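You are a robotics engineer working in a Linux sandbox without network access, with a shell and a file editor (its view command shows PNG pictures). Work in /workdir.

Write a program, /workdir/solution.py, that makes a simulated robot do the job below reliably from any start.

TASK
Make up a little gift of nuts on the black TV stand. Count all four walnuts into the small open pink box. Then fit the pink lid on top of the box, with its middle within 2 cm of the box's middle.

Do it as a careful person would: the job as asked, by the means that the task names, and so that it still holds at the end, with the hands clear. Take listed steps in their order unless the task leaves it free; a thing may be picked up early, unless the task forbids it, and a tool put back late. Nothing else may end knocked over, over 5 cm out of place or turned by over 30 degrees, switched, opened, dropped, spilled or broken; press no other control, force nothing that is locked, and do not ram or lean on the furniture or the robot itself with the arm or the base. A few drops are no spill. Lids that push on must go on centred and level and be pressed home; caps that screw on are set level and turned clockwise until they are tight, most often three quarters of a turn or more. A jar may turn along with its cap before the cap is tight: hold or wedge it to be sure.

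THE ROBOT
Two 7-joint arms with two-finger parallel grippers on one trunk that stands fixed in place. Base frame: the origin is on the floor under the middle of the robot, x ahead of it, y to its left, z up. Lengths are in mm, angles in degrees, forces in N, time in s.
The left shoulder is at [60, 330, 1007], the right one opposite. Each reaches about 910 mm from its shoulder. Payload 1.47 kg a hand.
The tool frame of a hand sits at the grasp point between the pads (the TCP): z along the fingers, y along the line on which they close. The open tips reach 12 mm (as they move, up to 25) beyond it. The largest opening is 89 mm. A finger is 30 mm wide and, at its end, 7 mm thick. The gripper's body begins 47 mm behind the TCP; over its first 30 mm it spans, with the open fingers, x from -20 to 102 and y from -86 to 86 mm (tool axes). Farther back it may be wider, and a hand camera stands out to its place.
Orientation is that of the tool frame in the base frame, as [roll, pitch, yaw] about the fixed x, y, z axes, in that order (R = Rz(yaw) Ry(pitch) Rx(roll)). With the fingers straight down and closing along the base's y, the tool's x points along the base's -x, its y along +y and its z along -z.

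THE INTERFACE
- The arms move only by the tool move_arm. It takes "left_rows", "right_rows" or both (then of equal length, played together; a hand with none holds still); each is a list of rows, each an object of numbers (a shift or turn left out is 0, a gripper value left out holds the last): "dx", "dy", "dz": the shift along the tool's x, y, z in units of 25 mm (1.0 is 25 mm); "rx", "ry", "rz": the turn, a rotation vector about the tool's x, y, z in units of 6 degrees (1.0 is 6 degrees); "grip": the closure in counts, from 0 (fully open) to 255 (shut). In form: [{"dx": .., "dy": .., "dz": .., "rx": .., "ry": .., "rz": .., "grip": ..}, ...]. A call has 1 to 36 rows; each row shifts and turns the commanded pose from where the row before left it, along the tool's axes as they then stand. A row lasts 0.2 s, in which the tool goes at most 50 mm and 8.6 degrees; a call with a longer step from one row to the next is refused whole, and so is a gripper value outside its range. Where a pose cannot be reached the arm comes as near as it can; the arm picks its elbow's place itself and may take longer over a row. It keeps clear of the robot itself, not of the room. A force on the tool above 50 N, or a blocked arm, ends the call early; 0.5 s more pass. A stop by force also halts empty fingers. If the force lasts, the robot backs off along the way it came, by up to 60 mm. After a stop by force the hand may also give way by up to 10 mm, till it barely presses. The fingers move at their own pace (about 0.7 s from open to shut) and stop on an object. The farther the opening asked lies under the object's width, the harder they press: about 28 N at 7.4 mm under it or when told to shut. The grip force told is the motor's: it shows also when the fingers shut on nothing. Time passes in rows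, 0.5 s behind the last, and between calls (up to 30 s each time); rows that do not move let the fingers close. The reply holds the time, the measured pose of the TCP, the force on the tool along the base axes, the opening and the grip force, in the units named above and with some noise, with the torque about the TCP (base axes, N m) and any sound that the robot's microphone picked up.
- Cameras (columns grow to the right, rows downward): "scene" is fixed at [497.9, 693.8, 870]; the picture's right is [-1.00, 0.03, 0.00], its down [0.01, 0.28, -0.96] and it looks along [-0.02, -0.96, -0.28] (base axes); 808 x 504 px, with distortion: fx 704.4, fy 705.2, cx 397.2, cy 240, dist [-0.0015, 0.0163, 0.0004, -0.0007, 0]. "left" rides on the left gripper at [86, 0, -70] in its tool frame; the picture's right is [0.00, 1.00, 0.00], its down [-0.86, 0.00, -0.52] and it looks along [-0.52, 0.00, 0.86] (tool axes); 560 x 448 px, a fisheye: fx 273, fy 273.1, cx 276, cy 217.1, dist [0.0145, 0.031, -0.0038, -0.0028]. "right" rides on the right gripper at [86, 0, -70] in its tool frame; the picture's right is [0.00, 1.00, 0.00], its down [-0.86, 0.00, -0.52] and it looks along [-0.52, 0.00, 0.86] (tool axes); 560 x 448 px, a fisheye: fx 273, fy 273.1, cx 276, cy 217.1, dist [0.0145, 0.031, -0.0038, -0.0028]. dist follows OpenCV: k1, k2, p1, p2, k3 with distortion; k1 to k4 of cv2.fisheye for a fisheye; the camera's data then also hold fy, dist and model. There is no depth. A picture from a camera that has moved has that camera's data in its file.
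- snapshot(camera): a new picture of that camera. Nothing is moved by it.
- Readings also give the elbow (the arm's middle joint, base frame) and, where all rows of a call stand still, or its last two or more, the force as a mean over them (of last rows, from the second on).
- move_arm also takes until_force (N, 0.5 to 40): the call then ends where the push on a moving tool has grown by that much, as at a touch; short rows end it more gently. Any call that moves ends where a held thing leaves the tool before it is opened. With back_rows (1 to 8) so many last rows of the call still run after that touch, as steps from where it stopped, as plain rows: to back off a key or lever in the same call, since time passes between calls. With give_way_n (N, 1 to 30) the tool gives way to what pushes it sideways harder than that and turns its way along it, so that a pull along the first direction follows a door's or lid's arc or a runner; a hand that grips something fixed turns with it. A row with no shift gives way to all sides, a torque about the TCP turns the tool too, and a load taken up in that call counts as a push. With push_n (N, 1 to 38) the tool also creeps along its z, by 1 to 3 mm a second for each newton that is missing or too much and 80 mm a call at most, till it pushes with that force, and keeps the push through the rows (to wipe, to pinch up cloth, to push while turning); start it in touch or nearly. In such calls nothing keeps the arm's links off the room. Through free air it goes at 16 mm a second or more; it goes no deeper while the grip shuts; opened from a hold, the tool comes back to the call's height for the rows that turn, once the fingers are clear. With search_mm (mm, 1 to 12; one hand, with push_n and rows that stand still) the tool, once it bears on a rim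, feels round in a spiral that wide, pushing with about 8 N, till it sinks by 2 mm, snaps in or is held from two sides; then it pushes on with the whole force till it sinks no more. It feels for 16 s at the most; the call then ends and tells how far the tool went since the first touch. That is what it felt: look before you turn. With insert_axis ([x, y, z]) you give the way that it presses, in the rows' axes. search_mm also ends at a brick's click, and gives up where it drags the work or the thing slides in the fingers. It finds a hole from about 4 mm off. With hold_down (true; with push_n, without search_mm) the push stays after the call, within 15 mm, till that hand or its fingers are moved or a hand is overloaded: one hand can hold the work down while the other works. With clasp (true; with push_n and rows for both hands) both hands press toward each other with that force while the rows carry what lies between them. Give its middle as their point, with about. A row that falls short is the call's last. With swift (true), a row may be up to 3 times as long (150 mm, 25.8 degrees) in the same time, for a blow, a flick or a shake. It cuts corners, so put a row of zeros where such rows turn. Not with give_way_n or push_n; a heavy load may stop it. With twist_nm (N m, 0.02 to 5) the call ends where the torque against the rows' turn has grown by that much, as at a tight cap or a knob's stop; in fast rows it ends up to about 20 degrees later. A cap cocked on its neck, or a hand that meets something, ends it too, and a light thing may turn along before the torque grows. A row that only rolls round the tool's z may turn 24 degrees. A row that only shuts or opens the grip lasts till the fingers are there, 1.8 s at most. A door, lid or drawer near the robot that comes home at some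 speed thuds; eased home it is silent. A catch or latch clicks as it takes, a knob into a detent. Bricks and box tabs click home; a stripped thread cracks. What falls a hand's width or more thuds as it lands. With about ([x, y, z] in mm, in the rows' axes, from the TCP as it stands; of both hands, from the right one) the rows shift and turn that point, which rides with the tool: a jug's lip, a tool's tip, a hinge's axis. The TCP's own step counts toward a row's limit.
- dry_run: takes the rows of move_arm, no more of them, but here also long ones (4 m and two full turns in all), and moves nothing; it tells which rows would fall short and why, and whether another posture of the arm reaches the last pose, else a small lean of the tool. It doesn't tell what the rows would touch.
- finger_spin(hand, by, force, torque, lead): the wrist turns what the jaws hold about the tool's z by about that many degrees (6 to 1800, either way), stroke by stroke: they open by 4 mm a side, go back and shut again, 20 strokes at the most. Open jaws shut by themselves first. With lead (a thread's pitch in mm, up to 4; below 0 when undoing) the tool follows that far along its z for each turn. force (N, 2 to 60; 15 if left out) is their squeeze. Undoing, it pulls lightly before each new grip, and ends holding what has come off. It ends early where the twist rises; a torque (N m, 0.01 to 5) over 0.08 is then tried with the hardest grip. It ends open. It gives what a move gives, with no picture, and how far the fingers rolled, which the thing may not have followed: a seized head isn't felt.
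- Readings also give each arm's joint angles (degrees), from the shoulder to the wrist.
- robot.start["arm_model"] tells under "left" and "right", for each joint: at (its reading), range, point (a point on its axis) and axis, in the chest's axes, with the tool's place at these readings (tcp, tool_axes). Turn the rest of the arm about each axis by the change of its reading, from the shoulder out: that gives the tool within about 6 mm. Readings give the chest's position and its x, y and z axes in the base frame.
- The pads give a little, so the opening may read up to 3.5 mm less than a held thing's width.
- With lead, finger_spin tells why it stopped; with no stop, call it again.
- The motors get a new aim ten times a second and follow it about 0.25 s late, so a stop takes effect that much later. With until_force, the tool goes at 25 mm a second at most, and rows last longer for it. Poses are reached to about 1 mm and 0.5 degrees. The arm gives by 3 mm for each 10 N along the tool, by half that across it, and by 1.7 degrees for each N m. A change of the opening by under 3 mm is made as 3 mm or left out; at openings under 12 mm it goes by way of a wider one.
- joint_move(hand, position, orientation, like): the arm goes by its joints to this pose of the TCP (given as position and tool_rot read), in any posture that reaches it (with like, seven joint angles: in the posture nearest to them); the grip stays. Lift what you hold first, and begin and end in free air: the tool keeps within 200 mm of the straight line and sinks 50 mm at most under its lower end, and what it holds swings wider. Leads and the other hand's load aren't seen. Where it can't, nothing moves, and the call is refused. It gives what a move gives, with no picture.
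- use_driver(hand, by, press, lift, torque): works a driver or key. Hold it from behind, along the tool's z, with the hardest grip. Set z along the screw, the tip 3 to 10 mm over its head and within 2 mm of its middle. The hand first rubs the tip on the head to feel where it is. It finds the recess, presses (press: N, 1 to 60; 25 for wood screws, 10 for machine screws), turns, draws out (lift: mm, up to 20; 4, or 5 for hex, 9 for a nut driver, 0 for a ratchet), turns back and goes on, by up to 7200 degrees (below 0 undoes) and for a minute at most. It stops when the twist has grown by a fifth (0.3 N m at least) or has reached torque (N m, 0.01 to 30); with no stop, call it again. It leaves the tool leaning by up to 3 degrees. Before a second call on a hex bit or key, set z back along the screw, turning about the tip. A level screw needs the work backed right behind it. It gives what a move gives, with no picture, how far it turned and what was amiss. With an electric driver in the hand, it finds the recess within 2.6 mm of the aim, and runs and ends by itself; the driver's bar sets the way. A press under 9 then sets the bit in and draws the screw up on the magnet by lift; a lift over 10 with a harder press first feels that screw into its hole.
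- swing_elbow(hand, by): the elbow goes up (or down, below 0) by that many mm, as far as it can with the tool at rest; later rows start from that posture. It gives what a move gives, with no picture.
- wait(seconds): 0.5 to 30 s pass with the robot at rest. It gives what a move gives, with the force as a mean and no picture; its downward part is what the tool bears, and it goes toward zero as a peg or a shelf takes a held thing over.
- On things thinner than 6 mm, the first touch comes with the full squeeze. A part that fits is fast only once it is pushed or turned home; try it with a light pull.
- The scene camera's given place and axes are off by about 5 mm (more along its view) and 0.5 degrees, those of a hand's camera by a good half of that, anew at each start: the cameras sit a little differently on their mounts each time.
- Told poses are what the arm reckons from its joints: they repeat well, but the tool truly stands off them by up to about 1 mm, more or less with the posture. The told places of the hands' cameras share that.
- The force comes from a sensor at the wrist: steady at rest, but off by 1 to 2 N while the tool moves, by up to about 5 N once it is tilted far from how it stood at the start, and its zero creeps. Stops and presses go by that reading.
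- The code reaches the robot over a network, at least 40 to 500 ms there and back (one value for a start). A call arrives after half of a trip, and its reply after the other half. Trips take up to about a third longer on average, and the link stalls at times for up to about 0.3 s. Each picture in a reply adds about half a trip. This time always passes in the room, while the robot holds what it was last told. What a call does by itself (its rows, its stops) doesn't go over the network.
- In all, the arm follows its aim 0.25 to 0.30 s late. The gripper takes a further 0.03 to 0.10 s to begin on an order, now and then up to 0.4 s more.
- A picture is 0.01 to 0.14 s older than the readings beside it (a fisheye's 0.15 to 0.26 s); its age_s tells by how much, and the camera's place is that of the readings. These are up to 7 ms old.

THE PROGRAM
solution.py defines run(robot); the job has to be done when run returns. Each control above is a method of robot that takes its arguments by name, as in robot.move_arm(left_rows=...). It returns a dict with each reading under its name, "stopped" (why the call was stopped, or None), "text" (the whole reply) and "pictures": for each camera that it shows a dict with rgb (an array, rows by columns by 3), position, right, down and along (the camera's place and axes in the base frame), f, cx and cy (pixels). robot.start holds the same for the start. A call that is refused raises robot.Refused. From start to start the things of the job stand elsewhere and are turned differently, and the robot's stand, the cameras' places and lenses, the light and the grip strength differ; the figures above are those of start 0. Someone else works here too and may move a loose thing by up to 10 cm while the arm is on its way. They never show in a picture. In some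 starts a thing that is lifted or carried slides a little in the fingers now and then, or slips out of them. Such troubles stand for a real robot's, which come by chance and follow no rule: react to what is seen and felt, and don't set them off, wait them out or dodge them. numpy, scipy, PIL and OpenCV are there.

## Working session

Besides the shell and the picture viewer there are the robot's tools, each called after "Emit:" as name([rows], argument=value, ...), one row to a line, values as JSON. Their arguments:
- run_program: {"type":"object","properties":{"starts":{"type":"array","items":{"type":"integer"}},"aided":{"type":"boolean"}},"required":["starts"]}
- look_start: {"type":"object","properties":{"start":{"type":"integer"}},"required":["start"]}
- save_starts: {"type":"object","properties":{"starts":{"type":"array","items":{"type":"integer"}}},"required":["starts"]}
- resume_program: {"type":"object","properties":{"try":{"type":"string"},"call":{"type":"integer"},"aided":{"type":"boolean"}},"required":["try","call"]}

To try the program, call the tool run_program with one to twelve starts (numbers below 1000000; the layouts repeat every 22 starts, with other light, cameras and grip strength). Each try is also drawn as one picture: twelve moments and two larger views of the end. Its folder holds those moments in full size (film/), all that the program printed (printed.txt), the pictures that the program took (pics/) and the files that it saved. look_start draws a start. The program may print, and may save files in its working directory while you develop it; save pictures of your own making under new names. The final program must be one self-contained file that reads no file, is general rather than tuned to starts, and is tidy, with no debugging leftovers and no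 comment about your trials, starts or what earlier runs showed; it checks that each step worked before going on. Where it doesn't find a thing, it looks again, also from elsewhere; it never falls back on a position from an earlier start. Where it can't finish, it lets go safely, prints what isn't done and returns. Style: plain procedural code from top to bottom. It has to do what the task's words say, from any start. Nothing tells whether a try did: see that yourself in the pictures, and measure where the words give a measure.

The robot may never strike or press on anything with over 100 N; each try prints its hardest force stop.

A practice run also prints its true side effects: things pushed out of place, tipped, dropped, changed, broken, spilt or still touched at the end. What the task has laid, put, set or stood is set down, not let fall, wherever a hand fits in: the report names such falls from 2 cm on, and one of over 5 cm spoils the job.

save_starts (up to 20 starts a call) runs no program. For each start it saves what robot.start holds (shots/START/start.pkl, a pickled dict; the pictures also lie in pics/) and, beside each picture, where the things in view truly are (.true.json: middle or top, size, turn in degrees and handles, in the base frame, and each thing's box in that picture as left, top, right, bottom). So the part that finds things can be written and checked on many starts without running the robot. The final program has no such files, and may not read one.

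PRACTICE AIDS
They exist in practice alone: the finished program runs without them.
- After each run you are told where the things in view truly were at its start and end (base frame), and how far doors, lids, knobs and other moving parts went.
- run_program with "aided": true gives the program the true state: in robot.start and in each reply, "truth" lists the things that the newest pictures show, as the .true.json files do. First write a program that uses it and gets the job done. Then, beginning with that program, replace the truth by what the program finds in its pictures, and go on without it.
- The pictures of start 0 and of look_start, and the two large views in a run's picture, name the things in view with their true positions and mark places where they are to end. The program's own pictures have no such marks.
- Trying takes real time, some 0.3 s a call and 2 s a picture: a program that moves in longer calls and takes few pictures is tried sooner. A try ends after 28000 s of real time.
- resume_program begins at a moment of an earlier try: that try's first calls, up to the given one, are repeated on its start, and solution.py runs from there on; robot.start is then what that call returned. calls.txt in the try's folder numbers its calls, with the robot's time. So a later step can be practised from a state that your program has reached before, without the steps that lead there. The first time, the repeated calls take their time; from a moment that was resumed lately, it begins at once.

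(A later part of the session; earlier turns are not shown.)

```bash
cd /workdir && ls -la . src && cat src/a_head.py src/b_geometry.py
```

```text
.:
total 17164
drwxr-xr-x  7 agent agent     4096 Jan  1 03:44 .
drwxr-xr-x 22 root  root      4096 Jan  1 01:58 ..
-rw-r--r--  1 agent agent     4091 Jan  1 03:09 base.py
-rw-r--r--  1 agent agent      592 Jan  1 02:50 dump.py
-rw-r--r--  1 agent agent     1538 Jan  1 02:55 e1.py
-rw-r--r--  1 agent agent     1699 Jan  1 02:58 e2.py
-rw-r--r--  1 agent agent     1805 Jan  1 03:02 e3.py
-rw-r--r--  1 agent agent     1279 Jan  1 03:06 e4.py
-rw-r--r--  1 agent agent     2684 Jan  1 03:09 e5.py
-rw-r--r--  1 agent agent     2151 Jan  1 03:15 e6.py
-rw-r--r--  1 agent agent     1805 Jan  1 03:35 f1.py
-rw-r--r--  1 agent agent      549 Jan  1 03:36 f2.py
-rw-r--r--  1 agent agent     1018 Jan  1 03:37 f3.py
-rw-r--r--  1 agent agent     1782 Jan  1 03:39 f4.py
-rw-r--r--  1 agent agent      911 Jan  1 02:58 fake.py
-rw-r--r--  1 agent agent      853 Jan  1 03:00 grid.py
-rw-r--r--  1 agent agent      901 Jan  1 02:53 kin.py
-rw-r--r--  1 agent agent     2859 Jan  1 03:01 lib.py
-rw-r--r--  1 agent agent  1259133 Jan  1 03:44 m1.png
-rw-r--r--  1 agent agent  1524085 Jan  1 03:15 m2.png
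-rw-r--r--  1 agent agent  3381223 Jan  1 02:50 m3.png
-rw-r--r--  1 agent agent      543 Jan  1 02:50 mont.py
-rw-r--r--  1 agent agent 11220128 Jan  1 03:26 mos.npy
drwxr-xr-x  2 agent agent     4096 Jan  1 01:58 pics
drwxr-xr-x 13 agent agent     4096 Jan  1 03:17 runs
drwxr-xr-x 42 agent agent     4096 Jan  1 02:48 shots
-rw-r--r--  1 agent agent     6242 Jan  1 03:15 solution.py
-rw-r--r--  1 agent agent      433 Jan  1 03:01 spheres.py
drwxr-xr-x  2 agent agent     4096 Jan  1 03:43 src
drwxr-xr-x  3 agent agent     4096 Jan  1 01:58 start0
-rw-r--r--  1 agent agent     1130 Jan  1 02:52 t1.py
-rw-r--r--  1 agent agent     1080 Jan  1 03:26 t10.py
-rw-r--r--  1 agent agent     1739 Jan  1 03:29 t11.py
-rw-r--r--  1 agent agent      949 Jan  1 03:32 t12.py
-rw-r--r--  1 agent agent     1087 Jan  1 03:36 t13.py
-rw-r--r--  1 agent agent     1127 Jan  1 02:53 t2.py
-rw-r--r--  1 agent agent     1416 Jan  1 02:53 t3.py
-rw-r--r--  1 agent agent      259 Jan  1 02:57 t4.py
-rw-r--r--  1 agent agent      726 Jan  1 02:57 t5.py
-rw-r--r--  1 agent agent     1266 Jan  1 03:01 t6.py
-rw-r--r--  1 agent agent     1357 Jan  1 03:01 t7.py
-rw-r--r--  1 agent agent      821 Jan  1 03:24 t8.py
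-rw-r--r--  1 agent agent      162 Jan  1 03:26 t9.py
-rw-r--r--  1 agent agent      396 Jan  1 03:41 v1.py
-rw-r--r--  1 agent agent      730 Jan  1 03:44 v2.py
-rw-r--r--  1 agent agent      847 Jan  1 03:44 v3.py
-rw-r--r--  1 agent agent      881 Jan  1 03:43 vlib.py

src:
total 60
drwxr-xr-x 2 agent agent  4096 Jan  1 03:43 .
drwxr-xr-x 7 agent agent  4096 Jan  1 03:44 ..
-rw-r--r-- 1 agent agent  2526 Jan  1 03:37 a_head.py
-rw-r--r-- 1 agent agent 10284 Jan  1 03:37 b_geometry.py
-rw-r--r-- 1 agent agent 12812 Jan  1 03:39 c_plan.py
-rw-r--r-- 1 agent agent  8129 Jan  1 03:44 d_vision.py
-rw-r--r-- 1 agent agent  9043 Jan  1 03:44 e_things.py
"""Put the four walnuts into the pink box, then fit its lid and press it home.

Lengths are in mm and angles in degrees. A pose is a 4x4 matrix in the base frame.
"""
import cv2
import numpy as np
from scipy.optimize import least_squares
from scipy.sparse.csgraph import dijkstra
from scipy.spatial.transform import Rotation

HANDS = ("left", "right")
SIDE = {"left": 1, "right": -1}

# Sizes of the things. The poses of box and lid lie at the middle of their undersides.
TOP = 460.0
BOX = np.array([82.0, 72.0, 76.0])
LID = np.array([90.0, 80.0, 16.0])
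WALL = 3.0
RIM = TOP + BOX[2]
LID_HOME = RIM - 12.0
NUT_COUNT = 4
NUT_RADIUS = 17.0
NUT_LEVELS = (TOP + 27.0, TOP + 15.0)  # middle of a walnut on the tablet case, on the bare top
BOWL_RADIUS = 150.0
BOWL_RIM = TOP + 155.0
BALL_RADIUS = 36.0

# The furniture, measured from the middle of the stand's front edge (x back, y left).
STAND_OUTLINE = np.array([(0, 361), (73, 413), (150, 411), (368, 200),
                          (368, -200), (150, -411), (73, -413), (0, -361)], float)
TV_FACE = (139.0, 0.0, 0.0, -12.1)
TV_BOTTOM = 808.0
CHIMNEY_CORNER = (63.0, 466.0, 0.0, 23.5)

# The upright left arm as balls: link, x, y, z from the shoulder, radius. The right arm mirrors it.
ARM_BALLS = np.array([
    (1, 0, -65, 0, 48), (1, 0, -65, 120, 48), (1, 0, 0, 120, 50), (1, 0, 0, 190, 48),
    (2, 0, 0, 293, 52), (2, 0, 45, 293, 50), (2, 0, 80, 293, 48), (2, 52, 80, 293, 48),
    (3, 52, 45, 293, 46), (3, 15, 80, 325, 48), (3, -25, 80, 365, 48), (3, -25, 45, 365, 48),
    (3, -25, 0, 365, 48), (3, -25, 0, 425, 45), (3, -25, 0, 485, 46), (4, -25, 30, 535, 42),
    (4, -25, 60, 585, 36), (4, -25, 62, 635, 40), (5, -25, 0, 635, 42), (5, -63, 0, 645, 44)], float)
# Wrist, gripper body and camera as balls in the tool frame: x, y, z, radius.
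BODY_BALLS = np.array([
    (0, 0, -243, 46), (0, 0, -205, 42), (0, 0, -165, 40), (0, 45, -163, 13), (0, -45, -163, 13),
    (0, 12, -135, 37), (0, -12, -135, 37), (2, 20, -105, 33), (2, -20, -105, 33),
    (4, 29, -72, 26), (4, 0, -72, 26), (4, -29, -72, 26),
    (92, 6, -80, 17.5), (92, -6, -80, 17.5), (70, 0, -96, 10), (52, 0, -110, 10)]
    + [(-49, y, z, 7) for y in (-10, 0, 10) for z in (-88, -100, -112)], float)
JOINT_LOW = np.array([-160.0, -100.0, -130.0, 40.0, -165.0, -60.0, -166.0])
JOINT_HIGH = np.array([160.0, 108.0, 130.0, 168.0, 165.0, 140.0, 166.0])
WRIST_REACH = 640.0

OPEN = 89.0
NUT_GAP = 52.0

world = {}
rng = np.random.default_rng(0)


class Trouble(Exception):
    """A step could not be done."""


# ---------------------------------------------------------------- geometry

def pose(x=0.0, y=0.0, z=0.0, yaw=0.0, pitch=0.0, roll=0.0):
    """One pose, or many if the arguments are arrays."""
    values = np.stack(np.broadcast_arrays(x, y, z, roll, pitch, yaw), -1).astype(float)
    flat = values.reshape(-1, 6)
    out = np.tile(np.eye(4), (len(flat), 1, 1))
    out[:, :3, :3] = Rotation.from_euler("xyz", flat[:, 3:], degrees=True).as_matrix()
    out[:, :3, 3] = flat[:, :3]
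    return out.reshape(values.shape[:-1] + (4, 4))


def inverse(frame):
    return np.linalg.inv(frame)


def apply(frame, points):
    """Points (..., n, 3) given in a frame (..., 4, 4), in the frame's parent."""
    return np.asarray(points, float) @ np.swapaxes(frame[..., :3, :3], -1, -2) + frame[..., None, :3, 3]


def shifted(frame, offset):
    out = frame + np.zeros(np.shape(offset)[:-1] + (4, 4))
    out[..., :3, 3] += offset
    return out


def heading(frame):
    return np.degrees(np.arctan2(frame[..., 1, 0], frame[..., 0, 0]))


def norm(vectors):
    return np.linalg.norm(vectors, axis=-1)


def apart(first, second):
    """Level distance between two poses."""
    return norm(first[..., :2, 3] - second[..., :2, 3])


def wrap(angle, period=360.0):
    return (angle + period / 2) % period - period / 2


def combinations(*choices):
    return [axis.ravel().astype(float) for axis in np.meshgrid(*choices, indexing="ij")]


def inside_stand(points):
    """How far points lie inside the outline of the stand's top."""
    local = apply(inverse(world["stand"]), np.reshape(points, (-1, 3)))[:, None, :2]
    along = np.roll(STAND_OUTLINE, -1, 0) - STAND_OUTLINE
    inward = along[:, ::-1] * (1, -1) / norm(along)[:, None]
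    return ((local - STAND_OUTLINE) * inward).sum(-1).min(-1).reshape(np.shape(points)[:-1])


# ---------------------------------------------------------------- the arms

def set_up_arm(hand, start):
    """Keep the joint axes and the tool as they stand with all joints at zero."""
    model = start["arm_model"][hand]
    chest = np.array(start["chest position"], float)
    tool = np.eye(4)
    tool[:3, :3] = Rotation.from_matrix(np.array(model["tool_axes"], float).T).as_matrix()
    tool[:3, 3] = chest + model["tcp"]
    axes = np.array(model["axis"], float)
    world[hand] = {"points": chest + model["point"], "axes": axes / norm(axes)[:, None], "tool": tool,
                   "mount": np.zeros(6), "calibrated": False, "load": None}
    _, tool, points, axes = forward(hand, -np.array([model["at"]], float))
    world[hand].update(points=points[0], axes=axes[0], tool=tool[0])


def forward(hand, joints):
    """Link motions, tool poses, and joint points and axes, for postures (n, 7)."""
    arm = world[hand]
    angles = np.radians(joints)[:, :, None, None]
    link = np.tile(np.eye(4), (len(joints), 1, 1))
    links = []
    for i, (point, axis) in enumerate(zip(arm["points"], arm["axes"])):
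        cross = np.cross(np.eye(3), axis)
        step = np.tile(np.eye(4), (len(joints), 1, 1))
        step[:, :3, :3] += np.sin(angles[:, i]) * cross + (1 - np.cos(angles[:, i])) * (cross @ cross)
        step[:, :3, 3] = point - step[:, :3, :3] @ point
        link = link @ step
        links.append(link)
    links = np.stack(links, 1)
    points = np.einsum("nijk,ik->nij", links[:, :, :3, :3], arm["points"]) + links[:, :, :3, 3]
    axes = np.einsum("nijk,ik->nij", links[:, :, :3, :3], arm["axes"])
    return links, link @ arm["tool"], points, axes


def reach(hand, goals, joints, steps):
    """Postures near the given ones that put the tool at the goals, and whether they do."""
    joints = np.array(joints, float)
    for _ in range(steps + 1):
        _, tool, points, axes = forward(hand, joints)
        turn = Rotation.from_matrix(goals[:, :3, :3] @ np.swapaxes(tool[:, :3, :3], 1, 2)).as_rotvec()
        error = np.concatenate([(goals[:, :3, 3] - tool[:, :3, 3]) / 200, turn], 1)
        rates = np.concatenate([np.cross(axes, tool[:, None, :3, 3] - points) / 200, axes], 2)
        weights = np.linalg.solve(np.swapaxes(rates, 1, 2) @ rates + 2e-3 * np.eye(6), error[:, :, None])
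        change = np.degrees(rates @ weights)[:, :, 0]
        change /= np.maximum(1, np.abs(change[:, :6]).max(1) / 20)[:, None]
        joints[:, :6] = np.clip(joints[:, :6] + change[:, :6], JOINT_LOW[:6], JOINT_HIGH[:6])
        joints[:, 6] = wrap(joints[:, 6] + change[:, 6])
    return joints, (norm(error) < 0.003) & (np.abs(joints[:, 6]) < JOINT_HIGH[6])


def first_guesses(hand, goals):
    """Rough postures for each goal, with the elbow swung in and out: (n, guesses, 7)."""
    way = goals[:, :3, 3] - 247 * goals[:, :3, 2] - world[hand]["points"][0]
    facing = -SIDE[hand] * np.degrees(np.arctan2(way[:, 1], way[:, 0]))
    guesses = [(-0.7 * swing, 55, swing, 95, -0.9 * swing, 40, 0) for swing in (-75, -45, -20, 0, 25, 55)]
    return np.array(guesses, float) + facing[:, None, None] * np.eye(7)[0]


def finger_root(gap):
    """Where along the tool's z a finger is hinged; its tip lies 61 mm farther on."""
    return -91 + np.sqrt(55 ** 2 - (gap / 2 - 9) ** 2)


def hand_balls(gap, load=None):
    """The hand at an opening, with what it holds, as balls in the tool frame."""
    root = finger_root(gap)
    swing = np.arctan2(root + 91, gap / 2 - 9) - np.radians(29.5)
    knuckle = np.array([0, 35 + 49 * np.cos(swing), -91 + 49 * np.sin(swing), 9])
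    hinge = np.array([0, gap / 2 + 26, root, 8])
    finger = [(x, gap / 2 + 3.5, root + z, 4.5) for x in (-12, 0, 12) for z in (57, 48)]
    finger += [(x, gap / 2 + y, root + z, 7.5) for x in (-9, 9) for y, z in ((5, 38), (6.5, 27), (11, 15), (19, 7))]
    finger = np.array(finger + [hinge, (hinge + knuckle) / 2, knuckle])
    return np.vstack([BODY_BALLS, finger, finger * (1, -1, 1, 1)] + ([] if load is None else [load]))


def arm_balls(hand, links):
    centres = world[hand]["points"][0] + ARM_BALLS[:, 1:4] * (1, SIDE[hand], 1)
    return apply(links[:, ARM_BALLS[:, 0].astype(int)], centres[:, None])[:, :, 0]


# ---------------------------------------------------------------- obstacles
# A solid is an upright prism: x, y, heading, half length, half width, rounding, bottom, top.

def block(frame, low, high, pad):
    middle = apply(frame, [np.add(low, high) / 2])[0]
    half = np.subtract(high, low) / 2
    return (*middle[:2], heading(frame), *half[:2], pad, middle[2] - half[2] - pad, middle[2] + half[2] + pad)


def column(point, radius, bottom, top):
    return (point[0], point[1], 0, 0, 0, radius, bottom, top)


def thing_block(frame, size, pad):
    return block(frame, (-size[0] / 2, -size[1] / 2, 0), (size[0] / 2, size[1] / 2, size[2]), pad)


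def box_walls(frame):
    x, y = BOX[:2] / 2
    return [block(frame, (left, near, 0), (right, far, BOX[2]), 0) for left, near, right, far in
            ((-x, -y, x, WALL - y), (-x, y - WALL, x, y), (-x, -y, WALL - x, y), (x - WALL, -y, x, y))]


def furniture():
    """The room, the robot's trunk and the ornaments, each with a safety pad."""
    television = world["stand"] @ pose(*TV_FACE)
    chimney = world["stand"] @ pose(*CHIMNEY_CORNER)
    solids = [block(television, (0, -520, TV_BOTTOM), (600, 620, 1500), 10),
              block(chimney, (0, 0, 0), (600, 1500, 2500), 15),
              block(chimney, (-105, 125, 0), (0, 1500, 1030), 15),
              block(chimney, (-85, 225, 0), (0, 1500, 1200), 15),
              block(chimney, (276, -1500, 0), (600, 0, 2500), 15),
              block(chimney, (-1500, -1500, 0), (600, -965, 2500), 0),
              block(np.eye(4), (-170, -455, 0), (172, 455, 740), 25)]
    for radius, bottom, top in ((BOWL_RADIUS, -10, 0), (125, -24, 0), (90, -100, 0), (60, -155, 0)):
        solids.append(column(world["bowl"], radius + 3, BOWL_RIM + bottom - 2, BOWL_RIM + top + 3))
    if world["ball"] is not None:
        solids.append(column(world["ball"], BALL_RADIUS + 6, TOP, TOP + 68))
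    return solids


def loose_things(without=()):
    solids = [column(nut, NUT_RADIUS + 3, TOP, nut[2] + 17) for nut in world["nuts"]
              if not any(nut is other for other in without)]
    for name, size in (("box", BOX), ("lid", LID)):
        if world[name] is not None and not any(world[name] is other for other in without):
            solids.append(thing_block(world[name], size, 3))
    return solids


def other_arm(hand):
    other = HANDS[hand == "left"]
    links, tool, _, _ = forward(other, joints_now(other)[None])
    balls = np.array([(0, 0, -243, 46), (0, 0, -170, 55), (0, 0, -80, 90), (92, 0, -80, 21), (0, 0, -10, 60)])
    centres = np.vstack([arm_balls(other, links)[0], apply(tool[0], balls[:, :3])])
    radii = np.concatenate([ARM_BALLS[:, 4], balls[:, 3]]) + 20
    solids = [column(centre, radius, centre[2] - radius, centre[2] + radius) for centre, radius in zip(centres, radii)]
    return solids + [column(world[other]["points"][0], 85, 740, 1080)]


def clearance(centres, radii, solids):
    """The least gap, up to 60 mm, between each set of balls (..., n, 3) and the solids."""
    x, y, z = np.moveaxis(centres, -1, 0).astype(np.float32)
    least = np.full(x.shape, 200, np.float32)
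    for cx, cy, angle, length, width, rounding, bottom, top in np.array(solids, np.float32):
        cos, sin = np.cos(np.radians(angle)), np.sin(np.radians(angle))
        u = np.abs((x - cx) * cos + (y - cy) * sin) - length
        v = np.abs((y - cy) * cos - (x - cx) * sin) - width
        level = np.sqrt(np.maximum(u, 0) ** 2 + np.maximum(v, 0) ** 2) + np.minimum(np.maximum(u, v), 0) - rounding
        upright = np.maximum(bottom - z, z - top)
        gap = np.sqrt(np.maximum(level, 0) ** 2 + np.maximum(upright, 0) ** 2)
        least = np.minimum(least, gap + np.minimum(np.maximum(level, upright), 0))
    return np.minimum((least - radii).min(-1), 60)


def hand_clearance(hand, tools, balls, solids):
    """Room round the hand: to the solids, to its own shoulder and, fingers apart, to the stand's top."""
    centres = apply(tools, balls[:, :3])
    shoulder = column(world[hand]["points"][0], 110, 740, 1110)
    body = len(BODY_BALLS)
    over_top = (centres[..., :body, 2] - balls[:body, 3]).min(-1) - (TOP + 14)
    return np.minimum(clearance(centres, balls[:, 3], solids + [shoulder]), over_top)
```

```bash
cd /workdir && cat src/c_plan.py
```

```text
# ---------------------------------------------------------------- planning

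def cramp(gap):
    """Cost of having little room."""
    return 0.05 * np.maximum(25 - gap, 0) ** 2


def plan_stroke(hand, strokes, costs, balls, things, close=(), fresh=True):
    """Pick the best of many strokes (n, k, 4, 4), each a short run of tool poses.

    The hand keeps well away from the things and may just pass the close solids.
    Returns the stroke's index, its cost, its poses and the posture it begins in, or None.
    """
    solids = furniture() + things
    shoulder = apply(inverse(strokes), [world[hand]["points"][0]])[..., 0, :]
    stretch = np.hypot(norm(shoulder[..., :2]) - 76, shoulder[..., 2] + 247).max(1)
    order = np.flatnonzero(stretch < WRIST_REACH)
    order = order[np.argsort(costs[order], kind="stable")]
    costs = costs + 0.3 * np.maximum(stretch - (WRIST_REACH - 30), 0)
    fitting = []
    for first in range(0, len(order), 1500):
        batch = order[first:first + 1500]
        if len(close):
            batch = batch[clearance(apply(strokes[batch], balls[:, :3]), balls[:, 3], close).min(1) > 0]
        room = hand_clearance(hand, strokes[batch], balls, solids).min(1)
        costs[batch] += cramp(room)
        fitting.extend(batch[room > 0])
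        if len(fitting) > 300:
            break
    fitting = np.array(sorted(fitting, key=costs.__getitem__), int)

    best = None
    for first in range(0, min(len(fitting), 600), 40):
        batch = fitting[first:first + 40]
        if best is not None and (best["cost"] < costs[batch[0]] + 15 or first >= 160):
            break
        joints = np.tile(joints_now(hand), (len(batch), 1, 1))
        if fresh:
            joints = np.concatenate([joints, first_guesses(hand, strokes[batch, 0])], 1)
        batch = np.repeat(batch, joints.shape[1])
        joints = joints.reshape(-1, 7)
        path, good = [], np.ones(len(batch), bool)
        for k in range(strokes.shape[1]):
            joints, reached = reach(hand, strokes[batch, k], joints, 8 if k else 22)
            good &= reached
            path.append(joints)
        path = np.stack(path, 1)
        good &= np.abs(np.diff(path, axis=1)).max((1, 2), initial=0) < 45
        if not good.any():
            continue
        batch, path = batch[good], path[good]
        centres = arm_balls(hand, forward(hand, path.reshape(-1, 7))[0])
        room = clearance(centres, ARM_BALLS[:, 4], solids).reshape(len(batch), -1).min(1)
        slack = np.minimum(path - JOINT_LOW, JOINT_HIGH - path).min(1)
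        total = (costs[batch] + cramp(room) + 0.2 * np.maximum(50 - room, 0)
                 + 0.6 * np.maximum(20 - slack[:, [0, 1, 2, 4, 5, 6]], 0).sum(1)
                 + 0.5 * np.maximum(15 - np.abs(path[:, :, 5]).min(1), 0)
                 + 0.03 * np.abs(path[:, 0, [2, 4]]).sum(1) + 0.02 * np.abs(path[:, 0] - joints_now(hand)).sum(1))
        total[room <= 0] = np.inf
        i = np.argmin(total)
        if total[i] < (np.inf if best is None else best["cost"]):
            best = {"index": batch[i], "cost": total[i], "poses": strokes[batch[i]], "joints": path[i, 0],
                    "last": path[i, -1]}
    return best


def plan_nut_pick(hand, nut, avoid=()):
    """A grasp near the fingertips, tilted as far as the bowl, the TV or the reach ask for."""
    yaw, tilt, side = combinations(np.arange(0, 360, 10), np.r_[-50:-36:2, -35:71:5], (-8, 0, 8))
    sine, cosine = np.sin(np.radians(np.abs(tilt))), np.cos(np.radians(tilt))
    lift = 32 * np.sin(np.radians(np.abs(side)))
    depth = np.where(side == 0, 8.0, 6.5)
    edge = np.minimum((13 - lift - depth * cosine) / np.maximum(sine, 0.01), 16)
    seats = np.stack([-np.sign(tilt) * (16 - edge), 0 * tilt, finger_root(34) + 61 - depth], 1)
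    grasps = pose(*nut, yaw, -tilt, 180 + side) @ pose(*-seats.T)
    strokes = grasps[:, None] @ pose(z=np.array([-75, -50, -25, 0]))
    strokes[:, 0, 2, 3] += 15
    costs = 0.008 * (tilt - 5) ** 2 + 1.0 * np.abs(side) + 1000 * (edge < 6)
    for tried in avoid:
        costs += 30 * (np.abs(wrap(yaw - tried, 180)) < 25)
    others = [column(other, NUT_RADIUS + 3, TOP, other[2] + 17) for other in world["nuts"] if other is not nut]
    keep = np.flatnonzero(costs < 1000)
    plan = plan_stroke(hand, strokes[keep], costs[keep], hand_balls(NUT_GAP), loose_things(world["nuts"]), others)
    if plan is not None:
        plan["seat"] = seats[keep][plan["index"]]
    return plan


def plan_nut_release(hand, seat, gap, spot):
    """The deepest way into the box for a held walnut, close to a spot on the box's floor."""
    yaw, tilt, side, x, y, level = combinations(np.arange(0, 360, 15), (-20, -10, 0, 10, 20, 27, 34, 42), (-9, 0, 9),
                                                (-12, -6, 0, 6, 12), (-4, 0, 4), (38, 44, 51, 58, 64))
    offset = apply(pose(yaw=yaw), np.stack([x, y, level], 1)[:, None])[:, 0]
    ends = world["box"] @ pose(*offset.T, yaw, -tilt, 180 + side) @ pose(*-seat)
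    back = ends[:, :3, 2] * -0.5 + (0, 0, 0.5)
    back *= ((BOX[2] + 38 - level) / back[:, 2])[:, None]
    strokes = shifted(ends[:, None], back[:, None] * np.array([1, 0.55, 0.25, 0])[:, None])
    costs = 2.0 * (level - 38) + 0.006 * tilt ** 2 + 0.5 * np.abs(side) + 0.7 * norm(offset[:, :2] - spot)
    balls = hand_balls(gap + 2, [(*seat, NUT_RADIUS)])
    return plan_stroke(hand, strokes, costs, balls, loose_things([world["box"]]), box_walls(world["box"]))


def lid_balls(hold):
    """The held lid as balls in the tool frame."""
    x, y = combinations(np.linspace(-37, 37, 5), np.linspace(-32, 32, 4))
    return np.column_stack([apply(hold, np.stack([x, y, 0 * x + 8], 1)), 0 * x + 10])


def lid_hold(tilt, offset):
    """The lid's pose in the tool frame, for a tilt about the closing line and an offset along the lid."""
    sine, cosine = np.sin(np.radians(tilt)), np.cos(np.radians(tilt))
    tip = finger_root(LID[1]) + 61
    height = 3.5 + tip * cosine + 16 * abs(sine)
    return inverse(pose(offset - (height - 9) * sine / cosine * 0.5, 0, height, 0, -tilt, 180))


def both_ways(frames):
    return (np.reshape(frames, (-1, 1, 4, 4)) @ pose(yaw=np.array([0, 180]))).reshape(-1, 4, 4)


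def plan_lid_take(hand, hold, lids, costs):
    """Come down with open fingers on the lid, lying at one of the given poses."""
    grasps = lids @ inverse(hold)
    back = grasps[:, :3, 2] * -0.5 + (0, 0, 0.5)
    strokes = shifted(grasps[:, None], back[:, None] * np.array([70, 35, 0])[:, None])
    boxed = world["lid"][2, 3] > RIM - 30
    things = loose_things([world["lid"], world["box"]])
    return plan_stroke(hand, strokes, costs, hand_balls(OPEN), things, [thing_block(world["box"], BOX, 3 - 3 * boxed)])


def plan_lid_lay(hand, hold, boxes, costs):
    """Bring the held lid over the box, standing at one of the given poses, and down onto it."""
    lids = boxes[:, None] @ pose(x=np.array([-55, 0, 0]), z=BOX[2] + np.array([20, 16, -8]))
    things = loose_things([world["box"], world["lid"]])
    return plan_stroke(hand, lids @ inverse(hold), costs, hand_balls(LID[1], lid_balls(hold)), things)


def lid_holds():
    """The ways to hold the lid, with their costs, the plainest first."""
    tilts, offsets = combinations((0, 10, 20, 29, 37, 45, 53, -10, -20), (0, 18))
    costs = 0.008 * tilts ** 2 + 0.8 * offsets + 0.5 * np.maximum(-tilts, 0)
    return [(costs[i], lid_hold(tilts[i], -np.copysign(offsets[i], tilts[i]))) for i in np.argsort(costs)]


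def lay_plans(boxes, costs):
    """Every hand and hold that can lay the lid on the box at one of the given poses, the best first."""
    plans = []
    for hand in HANDS:
        for cost, hold in lid_holds():
            plan = plan_lid_lay(hand, hold, both_ways(boxes), np.repeat(costs, 2) + cost)
            if plan is not None:
                plans.append(dict(plan, hand=hand, hold=hold, box=boxes[plan["index"] // 2]))
    return sorted(plans, key=lambda plan: plan["cost"])


def slide_path(source, targets, steps):
    """Poses along straight slides from a source to each target: (n, steps, 4, 4)."""
    share = np.linspace(0, 1, steps)
    turn = wrap(heading(targets) - heading(source), 180)[:, None] * share
    way = (targets[:, None, :3, 3] - source[:3, 3]) * share[:, None]
    return shifted(source @ pose(yaw=turn), way)


def free_slides(name, size, targets):
    """Whether the box or lid can slide to each target, staying on the stand and clear of the rest."""
    x, y = combinations(np.linspace(-0.5, 0.5, 5), np.linspace(-0.5, 0.5, 5))
    points = apply(slide_path(world[name], targets, 6), np.stack([x * size[0], y * size[1], 0 * x + 8], 1))
    room = clearance(points, 0, loose_things([world[name]]) + furniture() + [column(world["tray"], 105, 0, RIM)])
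    on_top = inside_stand(points).min(-1)
    return ((room.min(1) >= np.minimum(room[:, 0] - 2, 8)) & (on_top.min(1) >= np.minimum(on_top[:, 0] - 2, 8)))


def plan_lid_drag(hand, target):
    """Set two fingertips on the lid's top and slide it to the target."""
    yaw, tilt, offset = combinations(np.arange(0, 360, 15), (0, 15, 25, 35, 45, 55, -15), (0, -14))
    corner = np.stack([-16 * np.sign(tilt), 0 * tilt, 0 * tilt + finger_root(36) + 61], 1)
    touch = pose(yaw=yaw) @ pose(offset, 0, LID[2], 0, -tilt, 180) @ pose(*-corner.T)
    strokes = slide_path(world["lid"], target[None], 4)[:, [0, 0, 1, 2, 3, 3]] @ touch[:, None]
    strokes[:, [0, -1], 2, 3] += 40
    costs = 0.008 * tilt ** 2 + 0.6 * np.abs(offset)
    return plan_stroke(hand, strokes, costs, hand_balls(36), loose_things([world["lid"]]))


def plan_box_slide(hand, target):
    """Pinch one of the box's walls and slide the box to the target."""
    yaw, side, tilt, offset = combinations((0, 90, 180, 270), (-1, 1), (0, 15, 25, 35, 45, -15), (0, -10, 10))
    wall = (np.where(yaw % 180 == 0, BOX[1], BOX[0]) - WALL) / 2
    pinch = pose(yaw=yaw) @ pose(offset, side * wall, BOX[2] - 8, 0, -tilt, 180) @ pose(z=-12)
    strokes = slide_path(world["box"], target[None], 3)[:, [0, 0, 1, 2, 2]] @ pinch[:, None]
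    balls = hand_balls(26)
    fits = clearance(apply(strokes[:, 1], balls[:, :3]), balls[:, 3], box_walls(world["box"])) > 2
    strokes[:, [0, -1], 2, 3] += 45
    costs = 0.008 * tilt ** 2 + 0.5 * np.abs(offset)
    return plan_stroke(hand, strokes[fits], costs[fits], balls, loose_things([world["box"]]))


def plan_press(hand, x=0.0, y=0.0):
    """Bring the nearly shut fingertips straight down on a spot of the lid on the box."""
    yaw, tilt = combinations(np.arange(0, 360, 15), (0, 10, 20, 28, 36, 44, 52, -15))
    corner = np.stack([-16 * np.sign(tilt), 0 * tilt, 0 * tilt + finger_root(16) + 61], 1)
    touch = world["box"] @ pose(x, y, LID_HOME + LID[2] - TOP, yaw, -tilt, 180) @ pose(*-corner.T)
    strokes = shifted(touch[:, None], np.array([(0, 0, 36), (0, 0, 0)]))
    return plan_stroke(hand, strokes, 0.012 * tilt ** 2, hand_balls(16), loose_things([world["box"], world["lid"]]))


def best_of(planner, *arguments):
    """The cheaper of the two hands' plans."""
    plans = [dict(plan, hand=hand) for hand in HANDS for plan in [planner(hand, *arguments)] if plan is not None]
    return min(plans, key=lambda plan: plan["cost"], default=None)


def plan_better_box_place():
    """A small slide of the box, within its allowance, to where the lid can be laid on it."""
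    x, y, yaw = combinations(np.arange(-36, 37, 12), np.arange(-36, 37, 12), (-22, -11, 0, 11, 22))
    targets = shifted(world["box_home"] @ pose(yaw=yaw), np.stack([x, y, 0 * x], 1))
    keep = (np.hypot(x, y) < 38) & free_slides("box", BOX, targets)
    if not keep.any():
        return None
    costs = 0.5 * apart(targets, world["box"]) + 0.4 * np.abs(wrap(heading(targets) - heading(world["box"]), 180))
    for lay in lay_plans(targets[keep], costs[keep])[:4]:
        slide = best_of(plan_box_slide, lay["box"])
        if slide is not None:
            return dict(slide, target=lay["box"], lay=lay)
    return None


def plan_better_lid_place(lays):
    """A drag of the lid to where it can be taken in a hold that suits one of the lays."""
    x, y, yaw = combinations(np.arange(-150, 151, 25), np.arange(-150, 151, 25), np.arange(-90, 90, 15))
    targets = shifted(world["lid"] @ pose(yaw=yaw), np.stack([x, y, 0 * x], 1))
    keep = free_slides("lid", LID, targets)
    targets, costs = targets[keep], (0.25 * np.hypot(x, y) + 0.2 * np.abs(yaw))[keep]
    takes = []
    for lay in lays[:5]:
        take = plan_lid_take(lay["hand"], lay["hold"], both_ways(targets), np.repeat(costs, 2))
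        if take is not None:
            takes.append((take["cost"] + lay["cost"], take["index"] // 2))
    for _, index in sorted(takes):
        drag = best_of(plan_lid_drag, targets[index])
        if drag is not None:
            return dict(drag, target=targets[index])
    return None
```

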